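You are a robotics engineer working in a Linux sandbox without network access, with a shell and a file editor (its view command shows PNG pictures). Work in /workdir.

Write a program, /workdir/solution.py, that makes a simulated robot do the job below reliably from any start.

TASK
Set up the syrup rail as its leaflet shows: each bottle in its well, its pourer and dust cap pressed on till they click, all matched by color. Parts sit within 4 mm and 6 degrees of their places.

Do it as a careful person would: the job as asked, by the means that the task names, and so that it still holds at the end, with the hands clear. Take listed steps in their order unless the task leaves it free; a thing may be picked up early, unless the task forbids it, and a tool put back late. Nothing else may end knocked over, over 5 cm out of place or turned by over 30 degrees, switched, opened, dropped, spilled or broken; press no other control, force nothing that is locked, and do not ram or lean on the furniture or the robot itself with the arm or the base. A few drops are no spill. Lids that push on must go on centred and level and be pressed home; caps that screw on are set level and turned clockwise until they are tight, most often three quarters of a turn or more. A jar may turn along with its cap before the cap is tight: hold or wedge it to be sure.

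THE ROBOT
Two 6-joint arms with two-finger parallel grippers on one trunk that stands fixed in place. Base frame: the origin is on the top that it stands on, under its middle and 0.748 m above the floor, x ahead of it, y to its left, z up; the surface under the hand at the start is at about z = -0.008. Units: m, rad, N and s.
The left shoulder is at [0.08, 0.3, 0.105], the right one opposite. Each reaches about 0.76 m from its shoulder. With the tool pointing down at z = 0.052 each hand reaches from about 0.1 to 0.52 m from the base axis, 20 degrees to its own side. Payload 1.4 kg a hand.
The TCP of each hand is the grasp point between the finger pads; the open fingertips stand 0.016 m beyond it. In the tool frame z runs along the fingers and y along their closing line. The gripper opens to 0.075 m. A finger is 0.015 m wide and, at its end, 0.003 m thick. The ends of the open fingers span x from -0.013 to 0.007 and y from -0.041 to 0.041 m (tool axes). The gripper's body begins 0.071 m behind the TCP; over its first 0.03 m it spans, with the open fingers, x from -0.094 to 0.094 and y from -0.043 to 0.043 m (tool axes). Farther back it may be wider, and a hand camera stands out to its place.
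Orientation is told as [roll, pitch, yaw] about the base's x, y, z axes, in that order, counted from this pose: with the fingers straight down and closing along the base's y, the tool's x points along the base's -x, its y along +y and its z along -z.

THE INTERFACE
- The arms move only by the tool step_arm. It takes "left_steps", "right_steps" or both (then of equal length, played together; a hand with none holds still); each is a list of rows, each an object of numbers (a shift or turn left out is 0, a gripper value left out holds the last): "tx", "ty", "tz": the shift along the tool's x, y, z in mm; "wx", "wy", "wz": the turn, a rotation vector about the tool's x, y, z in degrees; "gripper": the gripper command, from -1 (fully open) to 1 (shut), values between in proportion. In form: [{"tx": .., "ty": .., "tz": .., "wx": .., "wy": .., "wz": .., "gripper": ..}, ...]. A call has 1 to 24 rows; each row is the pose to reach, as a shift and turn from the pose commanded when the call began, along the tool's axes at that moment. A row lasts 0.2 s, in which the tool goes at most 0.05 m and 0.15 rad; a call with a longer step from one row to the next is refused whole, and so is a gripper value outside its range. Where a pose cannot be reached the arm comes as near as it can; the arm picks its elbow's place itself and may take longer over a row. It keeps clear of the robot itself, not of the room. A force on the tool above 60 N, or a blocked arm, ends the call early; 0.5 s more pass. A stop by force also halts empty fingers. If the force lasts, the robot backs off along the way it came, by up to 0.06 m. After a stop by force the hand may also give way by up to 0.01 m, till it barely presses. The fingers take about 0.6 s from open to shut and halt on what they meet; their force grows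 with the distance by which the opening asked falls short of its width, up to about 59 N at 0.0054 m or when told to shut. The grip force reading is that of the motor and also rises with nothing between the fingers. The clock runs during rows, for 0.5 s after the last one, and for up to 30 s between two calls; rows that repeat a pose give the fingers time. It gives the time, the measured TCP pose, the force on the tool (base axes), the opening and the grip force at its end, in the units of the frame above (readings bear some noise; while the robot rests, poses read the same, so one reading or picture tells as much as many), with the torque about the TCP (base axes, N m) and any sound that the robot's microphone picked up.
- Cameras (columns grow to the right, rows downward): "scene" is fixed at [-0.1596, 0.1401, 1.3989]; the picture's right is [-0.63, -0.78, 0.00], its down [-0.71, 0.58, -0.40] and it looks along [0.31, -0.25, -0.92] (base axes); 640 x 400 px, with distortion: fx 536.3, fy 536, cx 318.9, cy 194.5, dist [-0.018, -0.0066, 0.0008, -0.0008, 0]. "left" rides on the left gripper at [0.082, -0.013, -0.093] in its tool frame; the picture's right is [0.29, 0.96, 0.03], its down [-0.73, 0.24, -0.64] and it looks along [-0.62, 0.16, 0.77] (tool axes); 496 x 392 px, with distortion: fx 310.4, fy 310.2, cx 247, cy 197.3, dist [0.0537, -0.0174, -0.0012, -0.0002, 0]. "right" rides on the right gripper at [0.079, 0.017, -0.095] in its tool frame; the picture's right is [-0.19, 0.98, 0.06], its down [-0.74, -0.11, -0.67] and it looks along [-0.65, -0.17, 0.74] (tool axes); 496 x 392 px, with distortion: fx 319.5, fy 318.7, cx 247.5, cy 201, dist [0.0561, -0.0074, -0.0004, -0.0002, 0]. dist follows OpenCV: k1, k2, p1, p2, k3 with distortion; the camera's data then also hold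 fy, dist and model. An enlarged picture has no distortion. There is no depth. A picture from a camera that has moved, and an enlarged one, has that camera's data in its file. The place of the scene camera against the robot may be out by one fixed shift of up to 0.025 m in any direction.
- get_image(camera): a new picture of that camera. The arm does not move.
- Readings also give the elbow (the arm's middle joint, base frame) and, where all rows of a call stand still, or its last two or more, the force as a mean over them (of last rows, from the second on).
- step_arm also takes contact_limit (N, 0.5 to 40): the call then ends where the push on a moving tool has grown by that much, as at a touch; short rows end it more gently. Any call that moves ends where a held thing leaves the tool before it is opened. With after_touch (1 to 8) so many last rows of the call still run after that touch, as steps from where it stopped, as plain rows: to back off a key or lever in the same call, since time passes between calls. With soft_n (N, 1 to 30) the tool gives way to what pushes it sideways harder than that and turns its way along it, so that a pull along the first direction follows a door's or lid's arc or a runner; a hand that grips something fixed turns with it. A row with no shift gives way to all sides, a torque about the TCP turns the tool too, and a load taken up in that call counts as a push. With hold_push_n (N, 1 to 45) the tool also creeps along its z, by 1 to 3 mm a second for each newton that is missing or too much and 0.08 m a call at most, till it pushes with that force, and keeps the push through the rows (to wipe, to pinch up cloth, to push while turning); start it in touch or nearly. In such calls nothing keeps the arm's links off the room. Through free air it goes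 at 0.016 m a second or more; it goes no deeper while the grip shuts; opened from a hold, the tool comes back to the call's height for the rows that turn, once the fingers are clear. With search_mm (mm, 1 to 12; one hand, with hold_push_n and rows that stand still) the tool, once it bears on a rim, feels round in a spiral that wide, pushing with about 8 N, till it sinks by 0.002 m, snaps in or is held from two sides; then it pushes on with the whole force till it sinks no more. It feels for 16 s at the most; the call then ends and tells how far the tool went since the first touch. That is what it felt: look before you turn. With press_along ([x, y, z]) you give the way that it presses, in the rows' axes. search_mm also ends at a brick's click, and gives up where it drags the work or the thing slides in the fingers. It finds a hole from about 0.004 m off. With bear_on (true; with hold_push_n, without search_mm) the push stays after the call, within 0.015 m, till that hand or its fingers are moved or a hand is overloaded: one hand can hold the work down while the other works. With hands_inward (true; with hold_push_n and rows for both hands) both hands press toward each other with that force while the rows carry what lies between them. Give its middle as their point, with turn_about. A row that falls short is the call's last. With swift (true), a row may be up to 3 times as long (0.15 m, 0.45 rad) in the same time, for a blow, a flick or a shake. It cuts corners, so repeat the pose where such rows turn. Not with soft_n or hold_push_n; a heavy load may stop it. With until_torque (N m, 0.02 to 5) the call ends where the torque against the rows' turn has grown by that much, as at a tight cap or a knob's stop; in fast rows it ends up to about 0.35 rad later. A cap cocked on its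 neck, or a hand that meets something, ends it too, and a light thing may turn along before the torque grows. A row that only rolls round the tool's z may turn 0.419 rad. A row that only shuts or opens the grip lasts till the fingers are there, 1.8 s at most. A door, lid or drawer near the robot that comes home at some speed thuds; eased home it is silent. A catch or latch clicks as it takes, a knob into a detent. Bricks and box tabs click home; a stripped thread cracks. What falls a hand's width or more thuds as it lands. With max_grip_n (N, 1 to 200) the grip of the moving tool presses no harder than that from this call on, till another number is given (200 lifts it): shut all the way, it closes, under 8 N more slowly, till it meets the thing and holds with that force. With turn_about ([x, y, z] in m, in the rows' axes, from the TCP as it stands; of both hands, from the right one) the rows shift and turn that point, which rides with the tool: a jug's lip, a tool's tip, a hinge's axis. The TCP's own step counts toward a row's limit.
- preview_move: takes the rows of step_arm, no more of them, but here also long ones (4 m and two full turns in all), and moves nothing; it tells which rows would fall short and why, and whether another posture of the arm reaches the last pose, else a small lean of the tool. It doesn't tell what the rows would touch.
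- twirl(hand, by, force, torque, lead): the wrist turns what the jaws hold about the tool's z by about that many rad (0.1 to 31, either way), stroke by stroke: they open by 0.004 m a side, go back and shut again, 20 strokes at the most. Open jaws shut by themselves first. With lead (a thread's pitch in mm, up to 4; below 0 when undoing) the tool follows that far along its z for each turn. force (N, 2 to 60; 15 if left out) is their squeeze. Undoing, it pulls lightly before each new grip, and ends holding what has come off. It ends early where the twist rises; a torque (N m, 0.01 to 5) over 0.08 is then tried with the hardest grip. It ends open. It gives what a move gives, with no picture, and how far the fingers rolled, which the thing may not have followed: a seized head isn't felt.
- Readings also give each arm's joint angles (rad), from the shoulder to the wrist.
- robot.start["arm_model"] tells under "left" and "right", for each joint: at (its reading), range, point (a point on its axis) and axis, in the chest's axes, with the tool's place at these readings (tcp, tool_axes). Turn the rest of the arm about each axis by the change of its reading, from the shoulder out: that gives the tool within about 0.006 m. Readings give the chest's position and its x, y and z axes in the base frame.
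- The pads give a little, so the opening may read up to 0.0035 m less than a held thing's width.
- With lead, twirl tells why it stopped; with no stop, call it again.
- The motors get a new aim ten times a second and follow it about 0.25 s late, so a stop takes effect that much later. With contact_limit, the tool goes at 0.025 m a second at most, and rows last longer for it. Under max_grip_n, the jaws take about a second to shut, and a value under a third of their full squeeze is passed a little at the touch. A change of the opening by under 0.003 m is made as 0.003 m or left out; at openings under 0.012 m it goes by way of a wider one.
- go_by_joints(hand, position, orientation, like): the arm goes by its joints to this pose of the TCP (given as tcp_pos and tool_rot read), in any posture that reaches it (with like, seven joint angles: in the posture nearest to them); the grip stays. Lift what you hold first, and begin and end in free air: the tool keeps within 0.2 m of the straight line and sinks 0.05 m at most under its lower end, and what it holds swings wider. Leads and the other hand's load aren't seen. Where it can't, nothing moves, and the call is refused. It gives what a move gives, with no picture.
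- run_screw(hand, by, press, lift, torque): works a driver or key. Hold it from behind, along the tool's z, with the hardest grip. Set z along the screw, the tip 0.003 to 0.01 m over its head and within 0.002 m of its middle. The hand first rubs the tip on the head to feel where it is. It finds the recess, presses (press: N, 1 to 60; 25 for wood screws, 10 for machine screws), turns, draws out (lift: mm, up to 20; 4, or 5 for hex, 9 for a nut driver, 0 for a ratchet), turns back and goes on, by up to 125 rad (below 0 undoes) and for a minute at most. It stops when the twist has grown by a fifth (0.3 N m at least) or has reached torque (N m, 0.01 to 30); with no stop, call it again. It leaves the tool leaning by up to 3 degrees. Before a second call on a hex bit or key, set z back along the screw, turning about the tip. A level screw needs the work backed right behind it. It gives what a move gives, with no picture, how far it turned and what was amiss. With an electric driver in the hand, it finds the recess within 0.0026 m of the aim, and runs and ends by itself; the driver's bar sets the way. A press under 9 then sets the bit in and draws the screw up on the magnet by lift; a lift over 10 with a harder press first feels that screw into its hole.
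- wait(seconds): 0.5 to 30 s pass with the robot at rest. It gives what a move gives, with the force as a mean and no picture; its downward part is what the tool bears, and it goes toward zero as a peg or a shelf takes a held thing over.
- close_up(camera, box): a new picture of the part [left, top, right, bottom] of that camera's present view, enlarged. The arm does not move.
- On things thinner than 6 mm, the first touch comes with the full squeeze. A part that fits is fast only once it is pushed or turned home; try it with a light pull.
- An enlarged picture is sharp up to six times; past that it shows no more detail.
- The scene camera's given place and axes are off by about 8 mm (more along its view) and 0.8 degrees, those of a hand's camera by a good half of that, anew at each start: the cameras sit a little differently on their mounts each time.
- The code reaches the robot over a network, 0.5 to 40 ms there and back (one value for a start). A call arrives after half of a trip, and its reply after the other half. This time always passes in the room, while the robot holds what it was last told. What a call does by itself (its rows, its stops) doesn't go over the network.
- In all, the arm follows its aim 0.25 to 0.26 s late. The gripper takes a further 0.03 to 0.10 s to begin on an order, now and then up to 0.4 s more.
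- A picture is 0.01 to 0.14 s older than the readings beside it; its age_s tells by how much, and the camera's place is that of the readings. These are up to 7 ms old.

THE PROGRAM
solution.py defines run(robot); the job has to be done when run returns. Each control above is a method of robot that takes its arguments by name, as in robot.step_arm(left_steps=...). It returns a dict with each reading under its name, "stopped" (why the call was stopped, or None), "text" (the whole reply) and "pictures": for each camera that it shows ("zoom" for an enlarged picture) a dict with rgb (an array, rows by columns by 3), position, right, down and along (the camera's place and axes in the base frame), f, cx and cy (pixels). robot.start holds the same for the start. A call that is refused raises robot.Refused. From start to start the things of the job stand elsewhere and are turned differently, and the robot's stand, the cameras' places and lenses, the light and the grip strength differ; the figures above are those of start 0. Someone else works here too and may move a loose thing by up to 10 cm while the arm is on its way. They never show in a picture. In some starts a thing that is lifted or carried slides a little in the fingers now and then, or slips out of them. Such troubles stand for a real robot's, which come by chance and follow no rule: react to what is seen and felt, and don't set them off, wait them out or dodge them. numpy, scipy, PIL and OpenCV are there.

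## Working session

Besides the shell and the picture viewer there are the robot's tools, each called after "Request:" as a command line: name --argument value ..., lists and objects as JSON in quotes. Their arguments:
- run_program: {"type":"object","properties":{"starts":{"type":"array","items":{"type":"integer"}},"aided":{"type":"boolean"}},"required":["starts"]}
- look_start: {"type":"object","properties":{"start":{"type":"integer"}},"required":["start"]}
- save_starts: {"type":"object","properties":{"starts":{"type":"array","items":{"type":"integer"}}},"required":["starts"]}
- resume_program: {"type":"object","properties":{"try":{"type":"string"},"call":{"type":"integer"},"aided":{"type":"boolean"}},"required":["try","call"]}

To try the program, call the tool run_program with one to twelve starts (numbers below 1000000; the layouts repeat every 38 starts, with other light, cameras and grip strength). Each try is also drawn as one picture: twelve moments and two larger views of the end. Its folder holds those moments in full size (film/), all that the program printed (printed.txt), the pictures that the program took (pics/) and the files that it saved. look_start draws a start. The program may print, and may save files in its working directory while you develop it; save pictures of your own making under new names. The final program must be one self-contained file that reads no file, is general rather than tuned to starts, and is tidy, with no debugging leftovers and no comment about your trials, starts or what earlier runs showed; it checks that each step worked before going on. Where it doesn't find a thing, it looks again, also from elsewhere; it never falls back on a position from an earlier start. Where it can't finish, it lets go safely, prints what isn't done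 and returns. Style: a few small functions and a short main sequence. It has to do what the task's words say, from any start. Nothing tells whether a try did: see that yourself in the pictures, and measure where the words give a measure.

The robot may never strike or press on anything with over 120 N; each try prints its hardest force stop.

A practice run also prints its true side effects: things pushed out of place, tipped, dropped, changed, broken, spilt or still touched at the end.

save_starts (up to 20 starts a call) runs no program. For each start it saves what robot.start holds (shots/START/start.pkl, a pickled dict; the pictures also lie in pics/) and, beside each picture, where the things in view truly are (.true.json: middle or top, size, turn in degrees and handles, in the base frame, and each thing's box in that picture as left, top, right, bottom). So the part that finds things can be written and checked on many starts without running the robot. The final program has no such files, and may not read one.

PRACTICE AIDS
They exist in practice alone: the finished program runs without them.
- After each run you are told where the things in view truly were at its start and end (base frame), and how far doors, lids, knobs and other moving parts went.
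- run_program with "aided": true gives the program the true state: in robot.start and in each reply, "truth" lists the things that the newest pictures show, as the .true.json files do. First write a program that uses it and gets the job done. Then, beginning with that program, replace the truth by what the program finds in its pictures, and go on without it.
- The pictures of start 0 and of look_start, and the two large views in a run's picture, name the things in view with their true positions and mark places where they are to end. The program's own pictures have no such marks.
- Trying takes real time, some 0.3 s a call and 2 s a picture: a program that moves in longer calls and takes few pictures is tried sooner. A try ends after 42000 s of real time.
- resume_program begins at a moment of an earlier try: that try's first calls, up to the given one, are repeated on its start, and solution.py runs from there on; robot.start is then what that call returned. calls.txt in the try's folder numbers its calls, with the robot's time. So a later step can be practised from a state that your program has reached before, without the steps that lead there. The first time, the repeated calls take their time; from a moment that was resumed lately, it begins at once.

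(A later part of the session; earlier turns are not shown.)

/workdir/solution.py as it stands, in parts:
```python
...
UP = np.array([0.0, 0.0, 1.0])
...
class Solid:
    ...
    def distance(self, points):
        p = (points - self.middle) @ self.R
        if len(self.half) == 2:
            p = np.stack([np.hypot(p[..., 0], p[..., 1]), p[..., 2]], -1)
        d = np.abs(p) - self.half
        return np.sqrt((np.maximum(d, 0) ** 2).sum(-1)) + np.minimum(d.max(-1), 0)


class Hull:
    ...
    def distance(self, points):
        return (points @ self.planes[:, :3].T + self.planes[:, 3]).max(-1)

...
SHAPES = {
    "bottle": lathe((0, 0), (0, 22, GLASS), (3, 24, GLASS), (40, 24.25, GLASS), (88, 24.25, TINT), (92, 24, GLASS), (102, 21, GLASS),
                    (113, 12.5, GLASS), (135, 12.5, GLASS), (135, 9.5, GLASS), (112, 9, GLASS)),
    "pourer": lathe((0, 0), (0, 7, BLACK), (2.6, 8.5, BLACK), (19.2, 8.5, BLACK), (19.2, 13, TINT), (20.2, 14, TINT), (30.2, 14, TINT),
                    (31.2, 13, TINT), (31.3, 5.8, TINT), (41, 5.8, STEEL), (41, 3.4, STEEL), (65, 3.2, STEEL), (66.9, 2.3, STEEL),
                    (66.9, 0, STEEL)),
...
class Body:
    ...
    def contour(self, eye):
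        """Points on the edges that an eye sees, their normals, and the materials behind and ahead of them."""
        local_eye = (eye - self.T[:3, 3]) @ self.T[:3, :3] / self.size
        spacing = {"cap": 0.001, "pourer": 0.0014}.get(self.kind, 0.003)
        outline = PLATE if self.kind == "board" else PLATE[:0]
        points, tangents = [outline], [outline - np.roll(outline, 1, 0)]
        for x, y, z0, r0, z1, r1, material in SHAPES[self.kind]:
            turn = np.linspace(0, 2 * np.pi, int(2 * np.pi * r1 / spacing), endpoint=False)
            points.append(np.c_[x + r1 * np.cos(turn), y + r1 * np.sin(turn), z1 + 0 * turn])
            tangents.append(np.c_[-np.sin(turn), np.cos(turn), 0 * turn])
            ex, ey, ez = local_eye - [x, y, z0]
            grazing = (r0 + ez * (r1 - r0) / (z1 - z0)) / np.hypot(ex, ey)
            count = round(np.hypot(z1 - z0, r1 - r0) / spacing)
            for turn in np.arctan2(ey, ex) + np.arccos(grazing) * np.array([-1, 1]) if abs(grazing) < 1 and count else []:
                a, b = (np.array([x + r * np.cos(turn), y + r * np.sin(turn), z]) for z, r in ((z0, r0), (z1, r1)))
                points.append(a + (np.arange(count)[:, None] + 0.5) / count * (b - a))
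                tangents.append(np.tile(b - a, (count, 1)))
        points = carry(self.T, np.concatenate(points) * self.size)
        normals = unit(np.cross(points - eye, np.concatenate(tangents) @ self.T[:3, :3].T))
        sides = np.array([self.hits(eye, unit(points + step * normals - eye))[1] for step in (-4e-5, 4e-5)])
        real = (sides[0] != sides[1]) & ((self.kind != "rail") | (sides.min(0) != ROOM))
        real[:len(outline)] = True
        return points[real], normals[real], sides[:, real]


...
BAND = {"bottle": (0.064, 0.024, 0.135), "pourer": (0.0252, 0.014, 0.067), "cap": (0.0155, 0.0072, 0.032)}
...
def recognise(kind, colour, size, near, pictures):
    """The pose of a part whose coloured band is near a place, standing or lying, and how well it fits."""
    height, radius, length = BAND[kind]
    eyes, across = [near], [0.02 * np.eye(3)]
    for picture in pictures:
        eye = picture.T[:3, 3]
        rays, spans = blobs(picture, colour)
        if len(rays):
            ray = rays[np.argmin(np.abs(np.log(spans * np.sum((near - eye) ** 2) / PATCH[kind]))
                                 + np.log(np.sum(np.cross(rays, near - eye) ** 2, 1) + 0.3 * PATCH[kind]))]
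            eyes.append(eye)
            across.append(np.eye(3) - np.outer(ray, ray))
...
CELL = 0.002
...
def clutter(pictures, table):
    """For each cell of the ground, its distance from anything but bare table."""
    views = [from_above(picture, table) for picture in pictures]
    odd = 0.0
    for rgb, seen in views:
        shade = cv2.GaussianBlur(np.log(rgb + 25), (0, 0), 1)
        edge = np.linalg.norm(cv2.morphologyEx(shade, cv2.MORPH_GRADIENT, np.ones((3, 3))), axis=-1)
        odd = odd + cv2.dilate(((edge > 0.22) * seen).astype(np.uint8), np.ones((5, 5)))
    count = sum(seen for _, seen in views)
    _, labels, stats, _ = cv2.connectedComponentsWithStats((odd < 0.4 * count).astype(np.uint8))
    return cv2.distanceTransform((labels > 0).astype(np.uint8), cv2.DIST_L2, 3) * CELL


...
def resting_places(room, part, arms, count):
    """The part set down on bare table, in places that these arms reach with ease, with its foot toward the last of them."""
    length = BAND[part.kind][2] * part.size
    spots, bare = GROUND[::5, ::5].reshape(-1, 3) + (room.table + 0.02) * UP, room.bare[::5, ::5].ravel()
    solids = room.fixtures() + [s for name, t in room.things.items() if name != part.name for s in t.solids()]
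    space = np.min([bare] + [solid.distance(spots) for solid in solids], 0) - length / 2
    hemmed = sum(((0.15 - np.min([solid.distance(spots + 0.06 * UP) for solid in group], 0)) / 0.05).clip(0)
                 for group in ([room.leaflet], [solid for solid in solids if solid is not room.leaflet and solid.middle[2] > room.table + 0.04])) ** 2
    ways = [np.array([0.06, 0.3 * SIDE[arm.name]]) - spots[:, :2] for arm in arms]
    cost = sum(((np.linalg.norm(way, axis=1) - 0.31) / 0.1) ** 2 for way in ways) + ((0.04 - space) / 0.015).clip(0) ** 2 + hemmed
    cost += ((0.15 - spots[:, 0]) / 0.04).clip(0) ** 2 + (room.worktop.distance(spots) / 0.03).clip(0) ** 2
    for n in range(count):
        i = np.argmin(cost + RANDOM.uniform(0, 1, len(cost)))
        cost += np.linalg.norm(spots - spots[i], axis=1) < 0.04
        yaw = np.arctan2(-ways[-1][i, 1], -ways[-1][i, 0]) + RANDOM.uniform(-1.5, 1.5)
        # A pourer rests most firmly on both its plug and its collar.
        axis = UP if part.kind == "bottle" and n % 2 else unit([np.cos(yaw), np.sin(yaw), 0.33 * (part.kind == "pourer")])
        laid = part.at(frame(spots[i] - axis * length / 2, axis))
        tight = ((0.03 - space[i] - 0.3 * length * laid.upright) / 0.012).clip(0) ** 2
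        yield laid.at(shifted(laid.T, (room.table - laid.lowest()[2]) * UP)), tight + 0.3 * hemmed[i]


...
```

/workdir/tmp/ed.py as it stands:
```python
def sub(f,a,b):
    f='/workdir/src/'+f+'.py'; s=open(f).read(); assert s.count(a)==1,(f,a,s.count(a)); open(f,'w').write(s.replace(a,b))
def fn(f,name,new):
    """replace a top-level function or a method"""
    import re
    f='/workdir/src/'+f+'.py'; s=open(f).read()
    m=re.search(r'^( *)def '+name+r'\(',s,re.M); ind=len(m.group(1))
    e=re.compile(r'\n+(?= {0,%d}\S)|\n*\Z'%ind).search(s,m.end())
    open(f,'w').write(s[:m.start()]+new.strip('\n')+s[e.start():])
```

View /workdir/tmp/a.png

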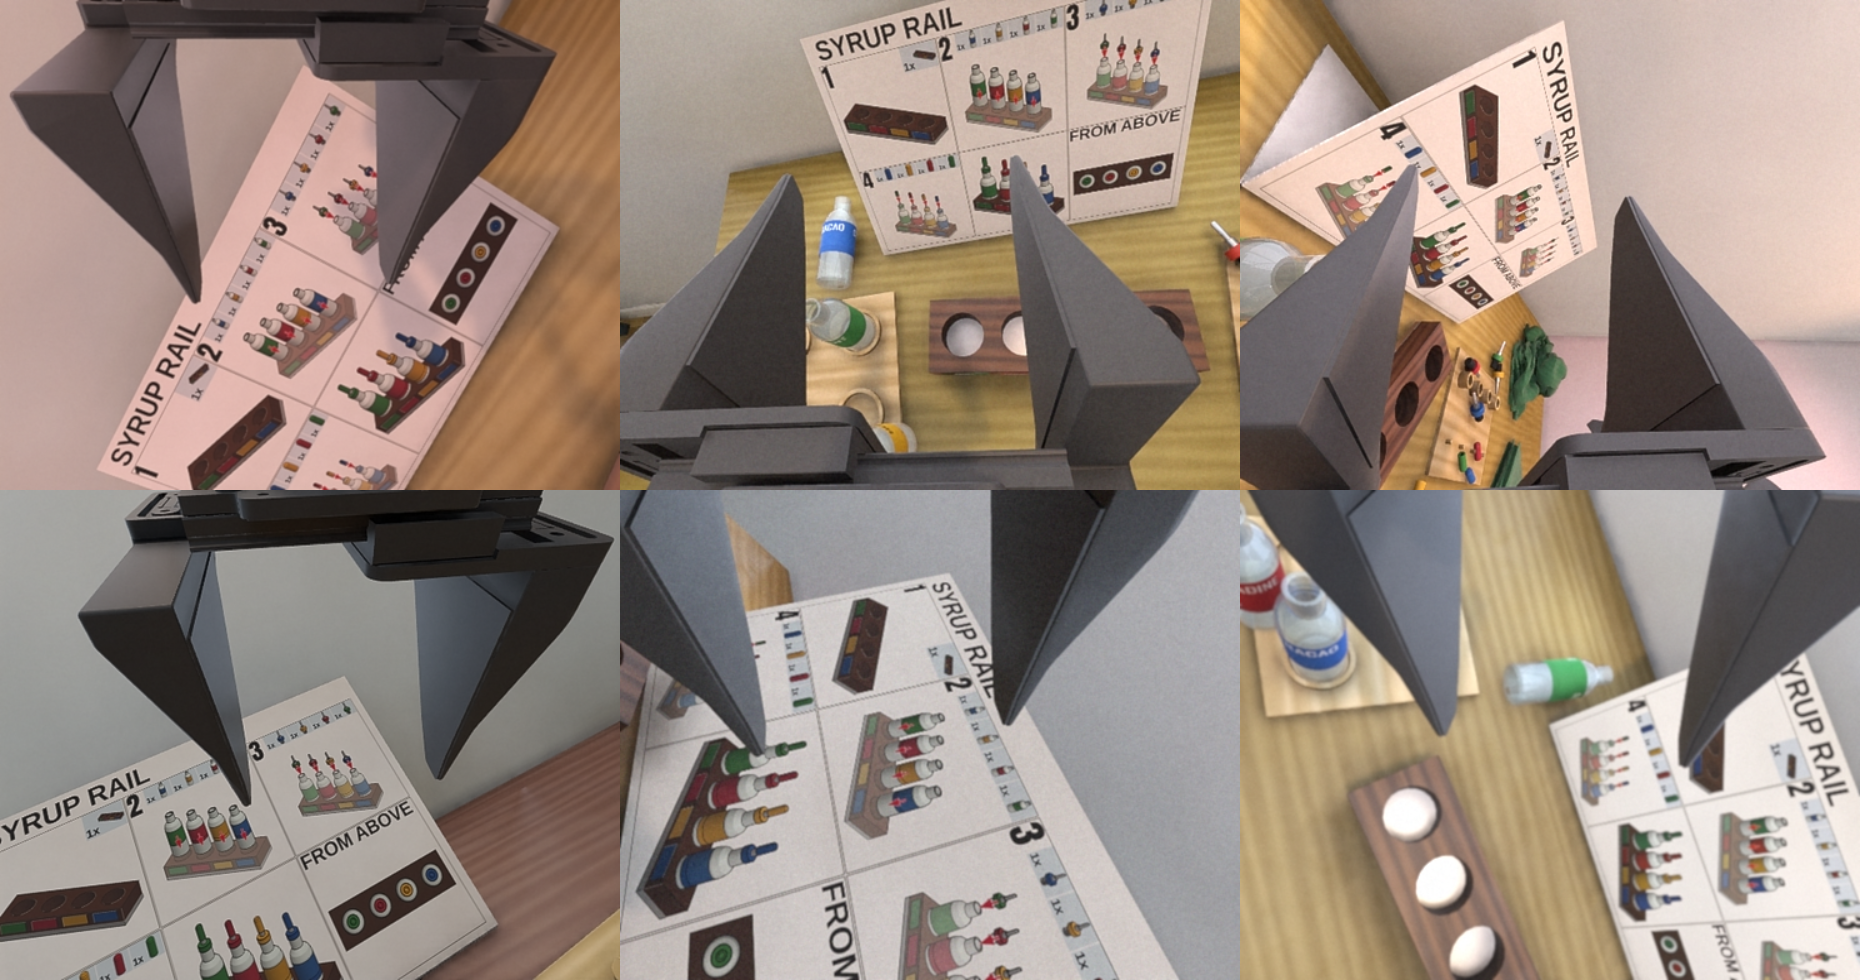

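```bash
cd /workdir && cat > tmp/e36.py <<'EOF'
import sys; sys.path.insert(0,'tmp')
from ed import *
sub('see','    height, radius, length = BAND[kind]\n','    height, radius, _ = BAND[kind]\n')
sub('see','''    _, labels, stats, _ = cv2.connectedComponentsWithStats((odd < 0.4 * count).astype(np.uint8))
    return cv2.distanceTransform((labels > 0).astype(np.uint8), cv2.DIST_L2, 3) * CELL''','''    return cv2.distanceTransform((odd < 0.4 * count).astype(np.uint8), cv2.DIST_L2, 3) * CELL''')
sub('shapes','for x, y, z0, r0, z1, r1, material in SHAPES[self.kind]:','for x, y, z0, r0, z1, r1, _ in SHAPES[self.kind]:')
sub('plan','''    hemmed = sum(((0.15 - np.min([solid.distance(spots + 0.06 * UP) for solid in group], 0)) / 0.05).clip(0)
                 for group in ([room.leaflet], [solid for solid in solids if solid is not room.leaflet and solid.middle[2] > room.table + 0.04])) ** 2
''','''    tall = [solid for solid in solids if solid is not room.leaflet and solid.middle[2] > room.table + 0.04]
    hemmed = sum(((0.15 - np.min([solid.distance(spots + 0.06 * UP) for solid in group], 0)) / 0.05).clip(0)
                 for group in ([room.leaflet], tall)) ** 2
''')
EOF
python tmp/e36.py && python final.py && cp solution.py final_035.py && md5sum solution.py
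```

```text
1913 lines; longest 142
d3860e8fbdf00d4ffedad1cd3f026db3  solution.py
```

Request:
run_program --starts '[1151,1153,1155,1156,1157,1159,1160,1161,1162,1167]'

```text
start 1151: the program ran to its end; ended at 1827 s after 1296 calls; force stops 0; side effects: none; picture: runs/035_start1151/film.png
truly, at the start (base frame, m): syrup rail middle [0.299, -0.208, 0.02], turned -65.0 degrees; mint bottle middle [0.407, 0.02, 0.075], turned -178.0 degrees; grenadine bottle middle [0.277, 0.174, 0.075], turned 136.0 degrees; honey bottle middle [0.26, 0.09, 0.075], turned -108.0 degrees; curacao bottle middle [0.464, 0.167, 0.075], turned -174.0 degrees; green pourer middle [0.346, -0.542, 0.019], turned -125.0 degrees; green dust cap middle [0.231, -0.464, 0.012], turned 108.0 degrees; red pourer middle [0.373, -0.443, 0.019], turned -148.0 degrees; red dust cap middle [0.194, -0.571, 0.012], turned -133.0 degrees; yellow pourer middle [0.35, -0.65, 0.019], turned -84.0 degrees; yellow dust cap middle [0.231, -0.428, 0.012], turned 38.0 degrees; blue pourer middle [0.29, -0.476, 0.019], turned 73.0 degrees; blue dust cap middle [0.197, -0.529, 0.012], turned 123.0 degrees; pourer board middle [0.283, -0.523, 0.011], turned -102.0 degrees; syrup bottle board middle [0.358, 0.074, 0.005], turned -93.0 degrees; folded green t-shirt middle [0.063, -0.807, 0.006]
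truly, at the end (base frame, m): syrup rail middle [0.299, -0.208, 0.02], turned -65.0 degrees; mint bottle middle [0.254, -0.11, 0.079], turned 113.0 degrees; grenadine bottle middle [0.284, -0.175, 0.079], turned 161.0 degrees; honey bottle middle [0.316, -0.241, 0.079], turned -40.0 degrees; curacao bottle middle [0.346, -0.306, 0.079], turned -147.0 degrees; green pourer middle [0.254, -0.11, 0.163], turned 101.0 degrees; green dust cap middle [0.254, -0.11, 0.188], turned -166.0 degrees; red pourer middle [0.284, -0.175, 0.163], turned 49.0 degrees; red dust cap middle [0.284, -0.175, 0.188], turned 84.0 degrees; yellow pourer middle [0.316, -0.241, 0.163], turned -108.0 degrees; yellow dust cap middle [0.316, -0.241, 0.188], turned 147.0 degrees; blue pourer middle [0.346, -0.306, 0.163], turned -159.0 degrees; blue dust cap middle [0.346, -0.306, 0.188], turned -138.0 degrees; pourer board middle [0.286, -0.523, 0.011], turned -102.0 degrees; syrup rail leaflet middle [0.562, -0.204, 0.126], turned -96.0 degrees; syrup bottle board middle [0.358, 0.073, 0.005], turned -93.0 degrees

start 1153: the program ran to its end; ended at 1404 s after 1050 calls; force stops 0; side effects: none; picture: runs/035_start1153/film.png
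truly, at the start (base frame, m): syrup rail middle [0.365, -0.002, 0.017], turned -179.0 degrees; mint bottle middle [0.421, 0.207, 0.068], turned 5.0 degrees; grenadine bottle middle [0.221, 0.393, 0.016], turned 41.0 degrees; honey bottle middle [0.33, 0.174, 0.068], turned 177.0 degrees; curacao bottle middle [0.388, 0.298, 0.068], turned -104.0 degrees; green pourer middle [0.462, -0.347, 0.016], turned -146.0 degrees; green dust cap middle [0.41, -0.315, 0.01], turned -26.0 degrees; red pourer middle [0.523, -0.241, 0.016], turned -104.0 degrees; red dust cap middle [0.379, -0.463, 0.002], turned -6.0 degrees; yellow pourer middle [0.535, -0.426, 0.036], turned 130.0 degrees; yellow dust cap middle [0.374, -0.313, 0.01], turned 33.0 degrees; blue pourer middle [0.629, -0.294, 0.009], turned 173.0 degrees; blue dust cap middle [0.439, -0.414, 0.01], turned 3.0 degrees; syrup bottle board middle [0.359, 0.236, 0.003], turned -70.0 degrees; pourer board middle [0.464, -0.361, 0.009], turned -72.0 degrees; syrup rail leaflet middle [0.617, 0.039, 0.123], turned -80.0 degrees
truly, at the end (base frame, m): syrup rail middle [0.365, -0.002, 0.017], turned -179.0 degrees; mint bottle middle [0.466, 0.0, 0.072], turned 34.0 degrees; grenadine bottle middle [0.4, -0.001, 0.072], turned -128.0 degrees; honey bottle middle [0.331, -0.001, 0.072], turned -170.0 degrees; curacao bottle middle [0.264, -0.002, 0.072], turned -123.0 degrees; green pourer middle [0.466, 0.0, 0.152], turned -119.0 degrees; green dust cap middle [0.466, 0.0, 0.174], turned -150.0 degrees; red pourer middle [0.4, -0.001, 0.152], turned -89.0 degrees; red dust cap middle [0.4, -0.001, 0.174], turned -126.0 degrees; yellow pourer middle [0.331, -0.001, 0.152], turned 135.0 degrees; yellow dust cap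 middle [0.331, -0.001, 0.174], turned -141.0 degrees; blue pourer middle [0.264, -0.002, 0.152], turned 139.0 degrees; blue dust cap middle [0.264, -0.002, 0.174], turned 180.0 degrees; syrup bottle board middle [0.357, 0.236, 0.003], turned -69.0 degrees; pourer board middle [0.466, -0.362, 0.009], turned -72.0 degrees; folded green t-shirt middle [0.314, -0.692, 0.023]

start 1155: the program ran to its end; ended at 1675 s after 1200 calls; force stops 0; side effects: none; picture: runs/035_start1155/film.png
truly, at the start (base frame, m): syrup rail middle [0.315, -0.011, 0.014], turned -86.0 degrees; mint bottle middle [0.433, 0.12, 0.015], turned 20.0 degrees; grenadine bottle middle [0.231, 0.475, 0.015], turned 7.0 degrees; honey bottle middle [0.245, 0.237, 0.064], turned 144.0 degrees; curacao bottle middle [0.299, 0.498, 0.015], turned 8.0 degrees; green pourer middle [0.538, -0.337, 0.006], turned 138.0 degrees; green dust cap middle [0.297, -0.272, 0.007], turned 100.0 degrees; red pourer middle [0.372, -0.148, 0.006], turned -41.0 degrees; red dust cap middle [0.314, -0.369, 0.007], turned -142.0 degrees; yellow pourer middle [0.437, -0.427, 0.006], turned -167.0 degrees; yellow dust cap middle [0.289, -0.162, 0.0], turned -61.0 degrees; blue pourer middle [0.42, -0.248, 0.032], turned 29.0 degrees; blue dust cap middle [0.308, -0.303, 0.007], turned -57.0 degrees; pourer board middle [0.37, -0.306, 0.006], turned -81.0 degrees; syrup bottle board middle [0.286, 0.289, 0.001], turned -83.0 degrees; syrup rail leaflet middle [0.558, 0.118, 0.124], turned -82.0 degrees
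truly, at the end (base frame, m): syrup rail middle [0.316, -0.011, 0.014], turned -86.0 degrees; mint bottle middle [0.309, 0.087, 0.067], turned 149.0 degrees; grenadine bottle middle [0.314, 0.022, 0.067], turned -85.0 degrees; honey bottle middle [0.319, -0.045, 0.067], turned 161.0 degrees; curacao bottle middle [0.322, -0.109, 0.067], turned -95.0 degrees; green pourer middle [0.309, 0.087, 0.144], turned 102.0 degrees; green dust cap middle [0.309, 0.087, 0.166], turned -106.0 degrees; red pourer middle [0.314, 0.022, 0.144], turned 154.0 degrees; red dust cap middle [0.314, 0.022, 0.166], turned 175.0 degrees; yellow pourer middle [0.319, -0.045, 0.144], turned -155.0 degrees; yellow dust cap middle [0.319, -0.045, 0.166], turned 35.0 degrees; blue pourer middle [0.322, -0.109, 0.144], turned 35.0 degrees; blue dust cap middle [0.322, -0.109, 0.166], turned -159.0 degrees; syrup bottle board middle [0.285, 0.289, 0.001], turned -83.0 degrees; pourer board middle [0.374, -0.309, 0.006], turned -81.0 degrees; folded green t-shirt middle [0.243, -0.685, 0.021]

start 1156: the program ran to its end; ended at 1899 s after 1264 calls; force stops 0; side effects: none; picture: runs/035_start1156/film.png
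truly, at the start (base frame, m): syrup rail middle [0.28, -0.149, 0.018], turned -89.0 degrees; mint bottle middle [0.429, 0.025, 0.054], turned -89.0 degrees; grenadine bottle middle [0.12, 0.129, 0.018], turned 97.0 degrees; honey bottle middle [0.236, 0.072, 0.071], turned -100.0 degrees; curacao bottle middle [0.436, 0.314, 0.018], turned 169.0 degrees; green pourer middle [0.324, -0.49, 0.037], turned -158.0 degrees; green dust cap middle [0.289, -0.405, 0.011], turned -121.0 degrees; red pourer middle [0.378, -0.344, 0.017], turned -170.0 degrees; red dust cap middle [0.178, -0.575, 0.003], turned -24.0 degrees; yellow pourer middle [0.382, -0.552, 0.018], turned -16.0 degrees; yellow dust cap middle [0.232, -0.372, 0.011], turned 49.0 degrees; blue pourer middle [0.391, -0.427, 0.018], turned 32.0 degrees; blue dust cap middle [0.176, -0.513, 0.003], turned 17.0 degrees; syrup rail leaflet middle [0.538, -0.16, 0.128], turned -90.0 degrees; pourer board middle [0.302, -0.452, 0.01], turned -96.0 degrees; syrup bottle board middle [0.289, 0.118, 0.004], turned -94.0 degrees
truly, at the end (base frame, m): syrup rail middle [0.28, -0.149, 0.018], turned -89.0 degrees; mint bottle middle [0.28, -0.045, 0.075], turned -67.0 degrees; grenadine bottle middle [0.281, -0.115, 0.075], turned -58.0 degrees; honey bottle middle [0.281, -0.183, 0.075], turned -23.0 degrees; curacao bottle middle [0.282, -0.254, 0.075], turned 46.0 degrees; green pourer middle [0.28, -0.045, 0.157], turned -127.0 degrees; green dust cap middle [0.28, -0.045, 0.18], turned -144.0 degrees; red pourer middle [0.281, -0.115, 0.157], turned -179.0 degrees; red dust cap middle [0.281, -0.115, 0.18], turned 179.0 degrees; yellow pourer middle [0.281, -0.183, 0.157], turned -176.0 degrees; yellow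 dust cap middle [0.281, -0.183, 0.18], turned 157.0 degrees; blue pourer middle [0.282, -0.254, 0.157], turned 148.0 degrees; blue dust cap middle [0.282, -0.254, 0.18], turned 125.0 degrees; pourer board middle [0.302, -0.452, 0.01], turned -96.0 degrees; syrup bottle board middle [0.289, 0.118, 0.004], turned -94.0 degrees; syrup rail leaflet middle [0.538, -0.16, 0.128], turned -90.0 degrees

start 1157: the program ran to its end; ended at 1197 s after 324 calls; force stops 0; side effects: none; picture: runs/035_start1157/film.png
truly, at the start (base frame, m): syrup rail middle [0.331, -0.167, 0.019], turned -91.0 degrees; mint bottle middle [0.443, -0.102, 0.018], turned 179.0 degrees; grenadine bottle middle [0.16, 0.161, 0.018], turned -80.0 degrees; honey bottle middle [0.307, 0.042, 0.068], turned -84.0 degrees; curacao bottle middle [0.536, 0.155, 0.02], turned -88.0 degrees; green pourer middle [0.407, -0.575, 0.011], turned 122.0 degrees; green dust cap middle [0.218, -0.603, 0.012], turned -3.0 degrees; red dust cap middle [0.208, -0.45, 0.012], turned 29.0 degrees; yellow pourer middle [0.4, -0.652, 0.011], turned 173.0 degrees; yellow dust cap middle [0.215, -0.402, 0.012], turned 24.0 degrees; blue pourer middle [0.45, -0.457, 0.011], turned -169.0 degrees; blue dust cap middle [0.224, -0.558, 0.012], turned 53.0 degrees; pourer board middle [0.287, -0.509, 0.011], turned -90.0 degrees; syrup bottle board middle [0.353, 0.089, 0.005], turned -90.0 degrees; folded green t-shirt middle [0.088, -0.837, 0.007]; folded green t-shirt middle [0.082, -0.843, 0.026]
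truly, at the end (base frame, m): syrup rail middle [0.331, -0.167, 0.019], turned -91.0 degrees; mint bottle middle [0.334, -0.068, 0.072], turned -129.0 degrees; grenadine bottle middle [0.16, 0.161, 0.018], turned -80.0 degrees; honey bottle middle [0.307, 0.042, 0.068], turned -84.0 degrees; curacao bottle middle [0.536, 0.155, 0.02], turned -88.0 degrees; green pourer middle [0.407, -0.575, 0.011], turned 122.0 degrees; green dust cap middle [0.218, -0.603, 0.012], turned -3.0 degrees; red pourer middle [0.392, -0.402, 0.011], turned -43.0 degrees; red dust cap middle [0.208, -0.45, 0.012], turned 29.0 degrees; yellow pourer middle [0.4, -0.652, 0.011], turned 173.0 degrees; yellow dust cap middle [0.215, -0.402, 0.012], turned 24.0 degrees; blue pourer middle [0.45, -0.457, 0.011], turned -169.0 degrees; blue dust cap middle [0.224, -0.558, 0.012], turned 53.0 degrees; syrup bottle board middle [0.353, 0.089, 0.005], turned -90.0 degrees; pourer board middle [0.287, -0.509, 0.011], turned -90.0 degrees; syrup rail leaflet middle [0.573, -0.288, 0.127], turned -95.0 degrees
Not finished: the left arm cannot get out of the way
Not finished: the red bottle is not home.
Not finished: the yellow bottle is not home.
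Not finished: the blue bottle is not home.
Not finished: the green pourer is not home.
Not finished: the red pourer is not home.
Not finished: the yellow pourer is not home.
Not finished: the blue pourer is not home.
Not finished: the green cap is not home.
Not finished: the red cap is not home.
Not finished: the yellow cap is not home.
Not finished: the blue cap is not home.

start 1159: the program ran to its end; ended at 1619 s after 1172 calls; force stops 0; side effects: none; picture: runs/035_start1159/film.png
truly, at the start (base frame, m): syrup rail middle [0.319, 0.16, 0.016], turned -80.0 degrees; mint bottle middle [0.208, 0.376, 0.069], turned -104.0 degrees; grenadine bottle middle [0.151, 0.618, 0.017], turned -163.0 degrees; honey bottle middle [0.334, 0.477, 0.069], turned -20.0 degrees; curacao bottle middle [0.306, 0.399, 0.069], turned -179.0 degrees; green pourer middle [0.452, -0.178, 0.015], turned 33.0 degrees; green dust cap middle [0.212, -0.188, 0.0], turned 32.0 degrees; red pourer middle [0.421, -0.07, 0.015], turned -134.0 degrees; red dust cap middle [0.245, -0.242, 0.004], turned 180.0 degrees; yellow pourer middle [0.378, -0.34, 0.01], turned 30.0 degrees; yellow dust cap middle [0.329, -0.118, 0.008], turned -164.0 degrees; blue pourer middle [0.388, -0.114, 0.035], turned 100.0 degrees; blue dust cap middle [0.28, -0.176, 0.008], turned 166.0 degrees; pourer board middle [0.353, -0.165, 0.007], turned -88.0 degrees; syrup rail leaflet middle [0.544, 0.167, 0.118], turned -75.0 degrees; syrup bottle board middle [0.245, 0.437, 0.001], turned -77.0 degrees
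truly, at the end (base frame, m): syrup rail middle [0.319, 0.16, 0.016], turned -80.0 degrees; mint bottle middle [0.299, 0.266, 0.073], turned -105.0 degrees; grenadine bottle middle [0.313, 0.196, 0.073], turned -171.0 degrees; honey bottle middle [0.324, 0.126, 0.073], turned -59.0 degrees; curacao bottle middle [0.337, 0.056, 0.073], turned 143.0 degrees; green pourer middle [0.299, 0.266, 0.157], turned -159.0 degrees; green dust cap middle [0.299, 0.266, 0.181], turned -102.0 degrees; red pourer middle [0.313, 0.196, 0.157], turned -179.0 degrees; red dust cap middle [0.313, 0.196, 0.181], turned 153.0 degrees; yellow pourer middle [0.324, 0.126, 0.157], turned 79.0 degrees; yellow dust cap middle [0.324, 0.126, 0.181], turned -160.0 degrees; blue pourer middle [0.337, 0.056, 0.157], turned -21.0 degrees; blue dust cap middle [0.337, 0.056, 0.181], turned -169.0 degrees; syrup bottle board middle [0.245, 0.437, 0.001], turned -77.0 degrees; folded green t-shirt middle [0.232, -0.568, 0.021]; folded green t-shirt middle [0.234, -0.56, 0.002]

start 1160: the program ran to its end; ended at 1761 s after 1272 calls; force stops 0; side effects: none; picture: runs/035_start1160/film.png
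truly, at the start (base frame, m): syrup rail middle [0.308, -0.145, 0.014], turned 99.0 degrees; mint bottle middle [0.35, 0.148, 0.07], turned -124.0 degrees; grenadine bottle middle [0.276, 0.19, 0.07], turned 130.0 degrees; honey bottle middle [0.12, 0.096, 0.014], turned 93.0 degrees; curacao bottle middle [0.403, 0.249, 0.07], turned 34.0 degrees; green pourer middle [0.423, -0.489, 0.013], turned -124.0 degrees; green dust cap middle [0.27, -0.424, 0.006], turned -83.0 degrees; red pourer middle [0.42, -0.386, 0.035], turned -117.0 degrees; red dust cap middle [0.239, -0.519, 0.006], turned -79.0 degrees; yellow pourer middle [0.388, -0.599, 0.014], turned 112.0 degrees; yellow dust cap middle [0.283, -0.335, 0.006], turned -53.0 degrees; blue pourer middle [0.453, -0.392, 0.013], turned -134.0 degrees; blue dust cap middle [0.298, -0.47, 0.006], turned 127.0 degrees; syrup bottle board middle [0.333, 0.141, -0.001], turned -86.0 degrees; pourer board middle [0.352, -0.468, 0.005], turned -100.0 degrees; folded green t-shirt middle [0.182, -0.775, 0.019]
truly, at the end (base frame, m): syrup rail middle [0.308, -0.145, 0.014], turned 99.0 degrees; mint bottle middle [0.326, -0.254, 0.074], turned 180.0 degrees; grenadine bottle middle [0.314, -0.181, 0.074], turned 148.0 degrees; honey bottle middle [0.303, -0.109, 0.074], turned -97.0 degrees; curacao bottle middle [0.292, -0.035, 0.074], turned -69.0 degrees; green pourer middle [0.326, -0.254, 0.161], turned 170.0 degrees; green dust cap middle [0.326, -0.254, 0.187], turned -128.0 degrees; red pourer middle [0.314, -0.181, 0.161], turned -93.0 degrees; red dust cap middle [0.314, -0.181, 0.187], turned 144.0 degrees; yellow pourer middle [0.303, -0.109, 0.161], turned -179.0 degrees; yellow dust cap middle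 [0.303, -0.109, 0.187], turned -157.0 degrees; blue pourer middle [0.292, -0.035, 0.161], turned 120.0 degrees; blue dust cap middle [0.292, -0.035, 0.187], turned -148.0 degrees; pourer board middle [0.353, -0.468, 0.005], turned -100.0 degrees; syrup bottle board middle [0.332, 0.141, -0.001], turned -86.0 degrees; folded green t-shirt middle [0.182, -0.775, 0.019]

start 1161: the program ran to its end; ended at 1552 s after 1129 calls; force stops 0; side effects: none; picture: runs/035_start1161/film.png
truly, at the start (base frame, m): syrup rail middle [0.332, -0.016, 0.017], turned -151.0 degrees; mint bottle middle [0.32, 0.212, 0.067], turned 141.0 degrees; grenadine bottle middle [0.19, 0.3, 0.06], turned -123.0 degrees; honey bottle middle [0.39, 0.327, 0.067], turned -71.0 degrees; curacao bottle middle [0.412, 0.235, 0.067], turned 11.0 degrees; green pourer middle [0.517, -0.37, 0.008], turned 5.0 degrees; green dust cap middle [0.267, -0.332, 0.01], turned 108.0 degrees; red pourer middle [0.475, -0.222, 0.009], turned -151.0 degrees; red dust cap middle [0.336, -0.426, 0.01], turned 138.0 degrees; yellow pourer middle [0.402, -0.397, 0.016], turned 126.0 degrees; yellow dust cap middle [0.237, -0.29, 0.006], turned -156.0 degrees; blue pourer middle [0.401, -0.287, 0.036], turned 143.0 degrees; blue dust cap middle [0.313, -0.4, 0.01], turned -179.0 degrees; pourer board middle [0.367, -0.331, 0.009], turned -68.0 degrees; syrup bottle board middle [0.355, 0.27, 0.003], turned -76.0 degrees; syrup rail leaflet middle [0.594, -0.03, 0.122], turned -83.0 degrees
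truly, at the end (base frame, m): syrup rail middle [0.332, -0.016, 0.017], turned -151.0 degrees; mint bottle middle [0.42, 0.034, 0.071], turned 52.0 degrees; grenadine bottle middle [0.361, 0.001, 0.071], turned -145.0 degrees; honey bottle middle [0.303, -0.033, 0.071], turned -82.0 degrees; curacao bottle middle [0.244, -0.064, 0.071], turned 7.0 degrees; green pourer middle [0.42, 0.034, 0.149], turned 15.0 degrees; green dust cap middle [0.42, 0.034, 0.172], turned -125.0 degrees; red pourer middle [0.361, 0.001, 0.149], turned 160.0 degrees; red dust cap middle [0.361, 0.001, 0.172], turned -96.0 degrees; yellow pourer middle [0.303, -0.033, 0.149], turned -121.0 degrees; yellow dust cap middle [0.303, -0.033, 0.172], turned -88.0 degrees; blue pourer middle [0.244, -0.064, 0.149], turned 60.0 degrees; blue dust cap middle [0.244, -0.064, 0.172], turned -170.0 degrees; pourer board middle [0.367, -0.331, 0.009], turned -68.0 degrees; syrup bottle board middle [0.355, 0.27, 0.003], turned -76.0 degrees; folded green t-shirt middle [0.209, -0.685, 0.023]

start 1162: the program ran to its end; ended at 1835 s after 1314 calls; force stops 0; side effects: none; picture: runs/035_start1162/film.png
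truly, at the start (base frame, m): syrup rail middle [0.352, -0.057, 0.021], turned -79.0 degrees; grenadine bottle middle [0.361, 0.179, 0.074], turned 53.0 degrees; honey bottle middle [0.26, 0.183, 0.074], turned -30.0 degrees; curacao bottle middle [0.344, 0.421, 0.02], turned 6.0 degrees; green pourer middle [0.493, -0.414, 0.02], turned -62.0 degrees; green dust cap middle [0.343, -0.369, 0.013], turned -158.0 degrees; red pourer middle [0.467, -0.233, 0.012], turned 9.0 degrees; red dust cap middle [0.315, -0.519, 0.009], turned -80.0 degrees; yellow pourer middle [0.493, -0.491, 0.02], turned -69.0 degrees; yellow dust cap middle [0.309, -0.318, 0.013], turned 134.0 degrees; blue pourer middle [0.452, -0.348, 0.041], turned 103.0 degrees; blue dust cap middle [0.333, -0.432, 0.013], turned 59.0 degrees; folded green t-shirt middle [0.238, -0.723, 0.026]; folded green t-shirt middle [0.244, -0.716, 0.007]; syrup bottle board middle [0.313, 0.232, 0.006], turned -92.0 degrees; pourer board middle [0.404, -0.379, 0.012], turned -87.0 degrees
truly, at the end (base frame, m): syrup rail middle [0.352, -0.057, 0.021], turned -79.0 degrees; mint bottle middle [0.333, 0.047, 0.078], turned 97.0 degrees; grenadine bottle middle [0.346, -0.022, 0.078], turned 12.0 degrees; honey bottle middle [0.36, -0.091, 0.078], turned 14.0 degrees; curacao bottle middle [0.372, -0.161, 0.078], turned -141.0 degrees; green pourer middle [0.333, 0.047, 0.162], turned 151.0 degrees; green dust cap middle [0.333, 0.047, 0.186], turned 149.0 degrees; red pourer middle [0.346, -0.022, 0.162], turned -147.0 degrees; red dust cap middle [0.346, -0.022, 0.186], turned -174.0 degrees; yellow pourer middle [0.36, -0.091, 0.162], turned 155.0 degrees; yellow dust cap middle [0.36, -0.091, 0.186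], turned -105.0 degrees; blue pourer middle [0.372, -0.161, 0.162], turned -178.0 degrees; blue dust cap middle [0.372, -0.161, 0.186], turned -142.0 degrees; pourer board middle [0.404, -0.379, 0.012], turned -87.0 degrees; syrup bottle board middle [0.312, 0.231, 0.006], turned -92.0 degrees; folded green t-shirt middle [0.238, -0.723, 0.026]

start 1167: the program ran to its end; ended at 1402 s after 984 calls; force stops 0; side effects: none; picture: runs/035_start1167/film.png
truly, at the start (base frame, m): syrup rail middle [0.309, -0.092, 0.013], turned 105.0 degrees; mint bottle middle [0.447, 0.108, 0.065], turned 57.0 degrees; grenadine bottle middle [0.353, 0.284, 0.065], turned -112.0 degrees; honey bottle middle [0.319, 0.183, 0.065], turned 70.0 degrees; curacao bottle middle [0.49, 0.337, 0.012], turned 154.0 degrees; green pourer middle [0.371, -0.481, 0.012], turned 146.0 degrees; green dust cap middle [0.192, -0.366, -0.002], turned 171.0 degrees; red pourer middle [0.347, -0.248, 0.007], turned 95.0 degrees; red dust cap middle [0.216, -0.482, 0.006], turned 80.0 degrees; yellow pourer middle [0.32, -0.515, 0.012], turned 64.0 degrees; yellow dust cap middle [0.205, -0.26, -0.002], turned -37.0 degrees; blue pourer middle [0.297, -0.378, 0.012], turned 171.0 degrees; blue dust cap middle [0.173, -0.397, -0.002], turned 154.0 degrees; syrup bottle board middle [0.415, 0.169, -0.001], turned -107.0 degrees; pourer board middle [0.302, -0.408, 0.005], turned -98.0 degrees; folded green t-shirt middle [0.015, -0.654, 0.019]
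truly, at the end (base frame, m): syrup rail middle [0.309, -0.092, 0.013], turned 105.0 degrees; mint bottle middle [0.338, -0.191, 0.068], turned 110.0 degrees; grenadine bottle middle [0.319, -0.125, 0.068], turned 134.0 degrees; honey bottle middle [0.301, -0.058, 0.068], turned -55.0 degrees; curacao bottle middle [0.283, 0.006, 0.068], turned 135.0 degrees; green pourer middle [0.338, -0.191, 0.149], turned -160.0 degrees; green dust cap middle [0.338, -0.191, 0.172], turned 174.0 degrees; red pourer middle [0.319, -0.125, 0.149], turned -51.0 degrees; red dust cap middle [0.319, -0.125, 0.172], turned 174.0 degrees; yellow pourer middle [0.301, -0.058, 0.149], turned 20.0 degrees; yellow dust cap middle [0.301, -0.058, 0.172], turned -149.0 degrees; blue pourer middle [0.283, 0.006, 0.149], turned -81.0 degrees; blue dust cap middle [0.283, 0.006, 0.172], turned -164.0 degrees; pourer board middle [0.302, -0.409, 0.005], turned -98.0 degrees; syrup bottle board middle [0.415, 0.169, -0.001], turned -107.0 degrees; syrup rail leaflet middle [0.583, -0.191, 0.119], turned -99.0 degrees
```

View /workdir/runs/035_start1157/film.png

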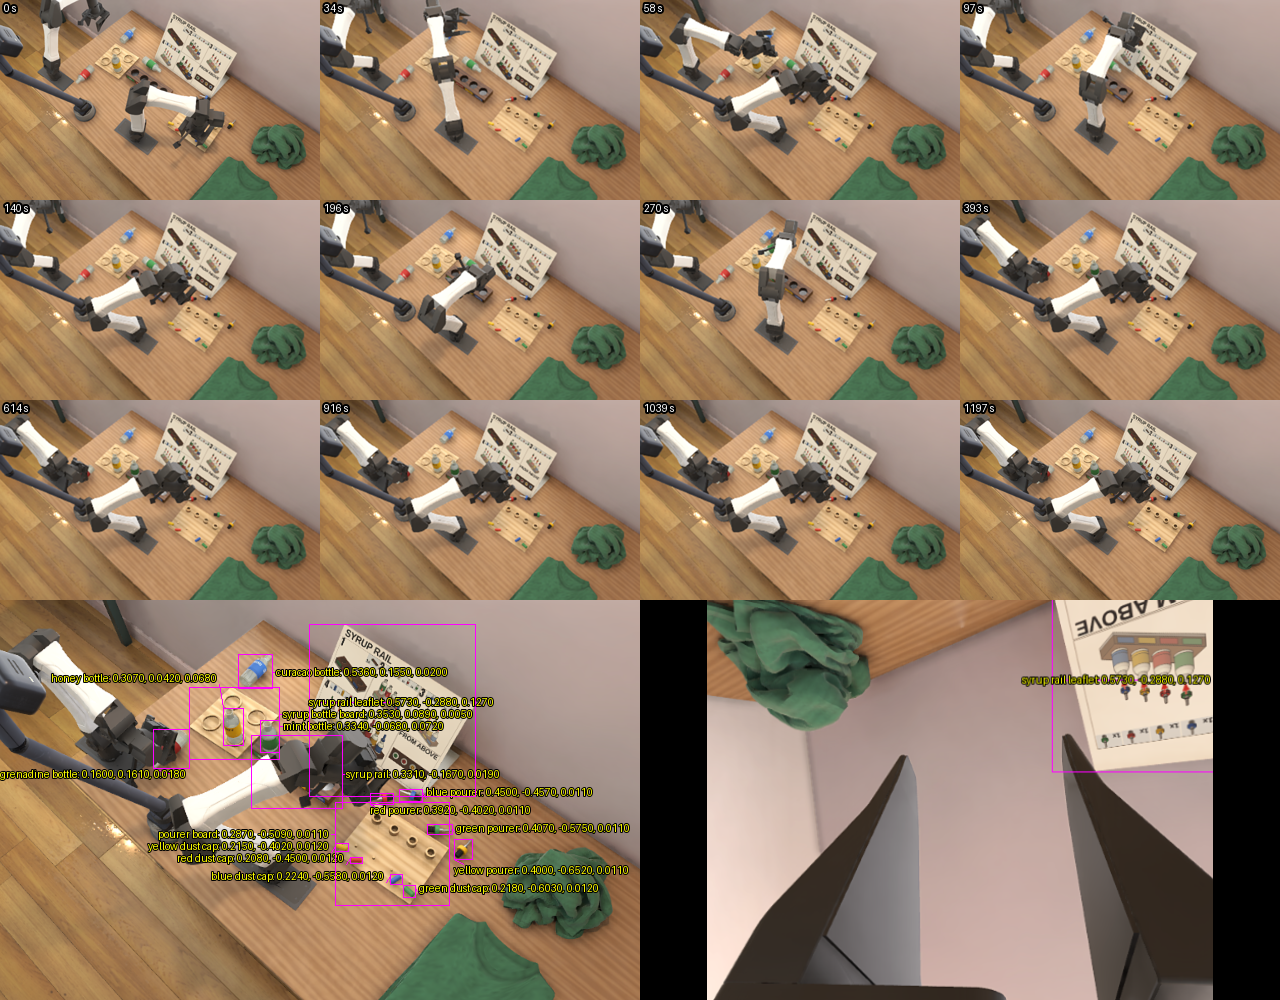

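```bash
cd /workdir && sed -n '236,275p' runs/035_start1157/calls.txt | cut -c1-200; tail -5 runs/035_start1157/calls.txt | cut -c1-200; ls runs/035_start1157; ls runs/035_start1157/pics | sort -n | tail -14
```

```text
236 314.8 s close_up
237 314.8 s close_up
238 316.7 s preview_move
239 316.7 s preview_move
240 316.7 s preview_move
241 316.7 s preview_move
242 317.6 s step_arm
243 321.9 s step_arm
244 322.8 s step_arm
245 324.6 s step_arm
246 325.7 s step_arm
247 326.8 s step_arm
248 328.5 s step_arm
249 328.5 s close_up
250 330.9 s step_arm
251 330.9 s close_up
252 333.4 s step_arm
253 334.1 s go_by_joints
254 334.8 s go_by_joints
255 335.5 s go_by_joints
256 336.3 s go_by_joints
257 367.0 s go_by_joints
258 367.7 s go_by_joints
259 392.9 s go_by_joints
260 393.7 s go_by_joints
261 403.2 s go_by_joints
262 403.9 s go_by_joints
263 434.7 s go_by_joints
264 435.4 s go_by_joints
265 465.8 s go_by_joints
266 466.5 s go_by_joints
267 476.7 s go_by_joints
268 477.4 s go_by_joints
269 508.1 s go_by_joints
270 508.9 s go_by_joints
271 536.1 s go_by_joints
272 536.8 s go_by_joints
273 546.8 s go_by_joints
274 547.5 s go_by_joints
275 578.3 s go_by_joints
320 1133.8 s go_by_joints
321 1164.6 s go_by_joints
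322 1165.3 s go_by_joints
323 1196.0 s go_by_joints
324 1196.8 s go_by_joints
calls.txt
film
film.png
pics
printed.txt
solution.py
248_zoom.json
248_zoom.png
266_zoom.json
266_zoom.png
267_zoom.json
267_zoom.png
270_zoom.json
270_zoom.png
271_zoom.json
271_zoom.png
284_zoom.json
284_zoom.png
286_zoom.json
286_zoom.png
```

```bash
cd /workdir && cat > solution.py <<'EOF'
def run(robot):
    print(robot.start["text"]); print(robot.start["stopped"])
    robot.get_image(camera="left")
EOF
```

```text
(no output)
```

Request:
resume_program --try "035_start1157" --call 252

```text
start 1157: the program ran to its end; ended at 333 s after 1 calls; force stops 0; side effects: none; picture: runs/036_start1157/film.png
truly, at the start (base frame, m): syrup rail middle [0.331, -0.167, 0.019], turned -91.0 degrees; mint bottle middle [0.443, -0.102, 0.018], turned 179.0 degrees; grenadine bottle middle [0.16, 0.161, 0.018], turned -80.0 degrees; honey bottle middle [0.307, 0.042, 0.068], turned -84.0 degrees; curacao bottle middle [0.536, 0.155, 0.02], turned -88.0 degrees; green pourer middle [0.407, -0.575, 0.011], turned 122.0 degrees; green dust cap middle [0.218, -0.603, 0.012], turned -3.0 degrees; red dust cap middle [0.208, -0.45, 0.012], turned 29.0 degrees; yellow pourer middle [0.4, -0.652, 0.011], turned 173.0 degrees; yellow dust cap middle [0.215, -0.402, 0.012], turned 24.0 degrees; blue pourer middle [0.45, -0.457, 0.011], turned -169.0 degrees; blue dust cap middle [0.224, -0.558, 0.012], turned 53.0 degrees; pourer board middle [0.287, -0.509, 0.011], turned -90.0 degrees; syrup bottle board middle [0.353, 0.089, 0.005], turned -90.0 degrees; folded green t-shirt middle [0.088, -0.837, 0.007]; folded green t-shirt middle [0.082, -0.843, 0.026]
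truly, at the end (base frame, m): syrup rail middle [0.331, -0.167, 0.019], turned -91.0 degrees; mint bottle middle [0.334, -0.068, 0.072], turned -129.0 degrees; grenadine bottle middle [0.16, 0.161, 0.018], turned -80.0 degrees; honey bottle middle [0.307, 0.042, 0.068], turned -84.0 degrees; curacao bottle middle [0.536, 0.155, 0.02], turned -88.0 degrees; green pourer middle [0.407, -0.575, 0.011], turned 122.0 degrees; green dust cap middle [0.218, -0.603, 0.012], turned -3.0 degrees; red pourer middle [0.392, -0.402, 0.011], turned -43.0 degrees; red dust cap middle [0.208, -0.45, 0.012], turned 29.0 degrees; yellow pourer middle [0.4, -0.652, 0.011], turned 173.0 degrees; yellow dust cap middle [0.215, -0.402, 0.012], turned 24.0 degrees; blue pourer middle [0.45, -0.457, 0.011], turned -169.0 degrees; blue dust cap middle [0.224, -0.558, 0.012], turned 53.0 degrees; syrup bottle board middle [0.353, 0.089, 0.005], turned -90.0 degrees; pourer board middle [0.287, -0.509, 0.011], turned -90.0 degrees; syrup rail leaflet middle [0.573, -0.288, 0.127], turned -95.0 degrees
time_s: 333.4
left_tcp_pos: [0.1417, 0.1638, 0.0171]
left_tool_rot: [0.047, -0.682, -0.04]
left_force: [-1.7, -0.7, 1.4]
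left_ft_torque: [0.0, 0.02, 0.04]
left_width: 0.057
left_finger_force: 0.0
left_joint angles: [1.496, -0.449, 0.0, 2.648, 0.909, 2.255, 1.461]
left_elbow: [0.0529, 0.3939, 0.3431]
left hand out of reach, approached as far as the arm can: row 9 (row 9: the arm would meet the robot's body; short by 0.005 m and 0.017 rad)
right_tcp_pos: [0.2716, -0.4201, 0.2553]
right_tool_rot: [0.0, -0.866, -0.553]
right_force: [1.0, 1.2, -2.2]
right_ft_torque: [-0.01, -0.05, -0.03]
right_width: 0.056
right_finger_force: 0.1
right_joint angles: [-0.49, -0.611, 0.0, 1.911, 0.976, 1.62, 0.042]
right_elbow: [-0.0559, -0.2381, 0.3209]
left joints allow a turn about the tool's z of: [0.524, 0.0]
chest position: [0.0, -0.0001, 0.105]
chest axes: [[1.0, 0.0, 0.0], [0.0, 1.0, 0.0], [0.0, 0.0, 1.0]]
None
```

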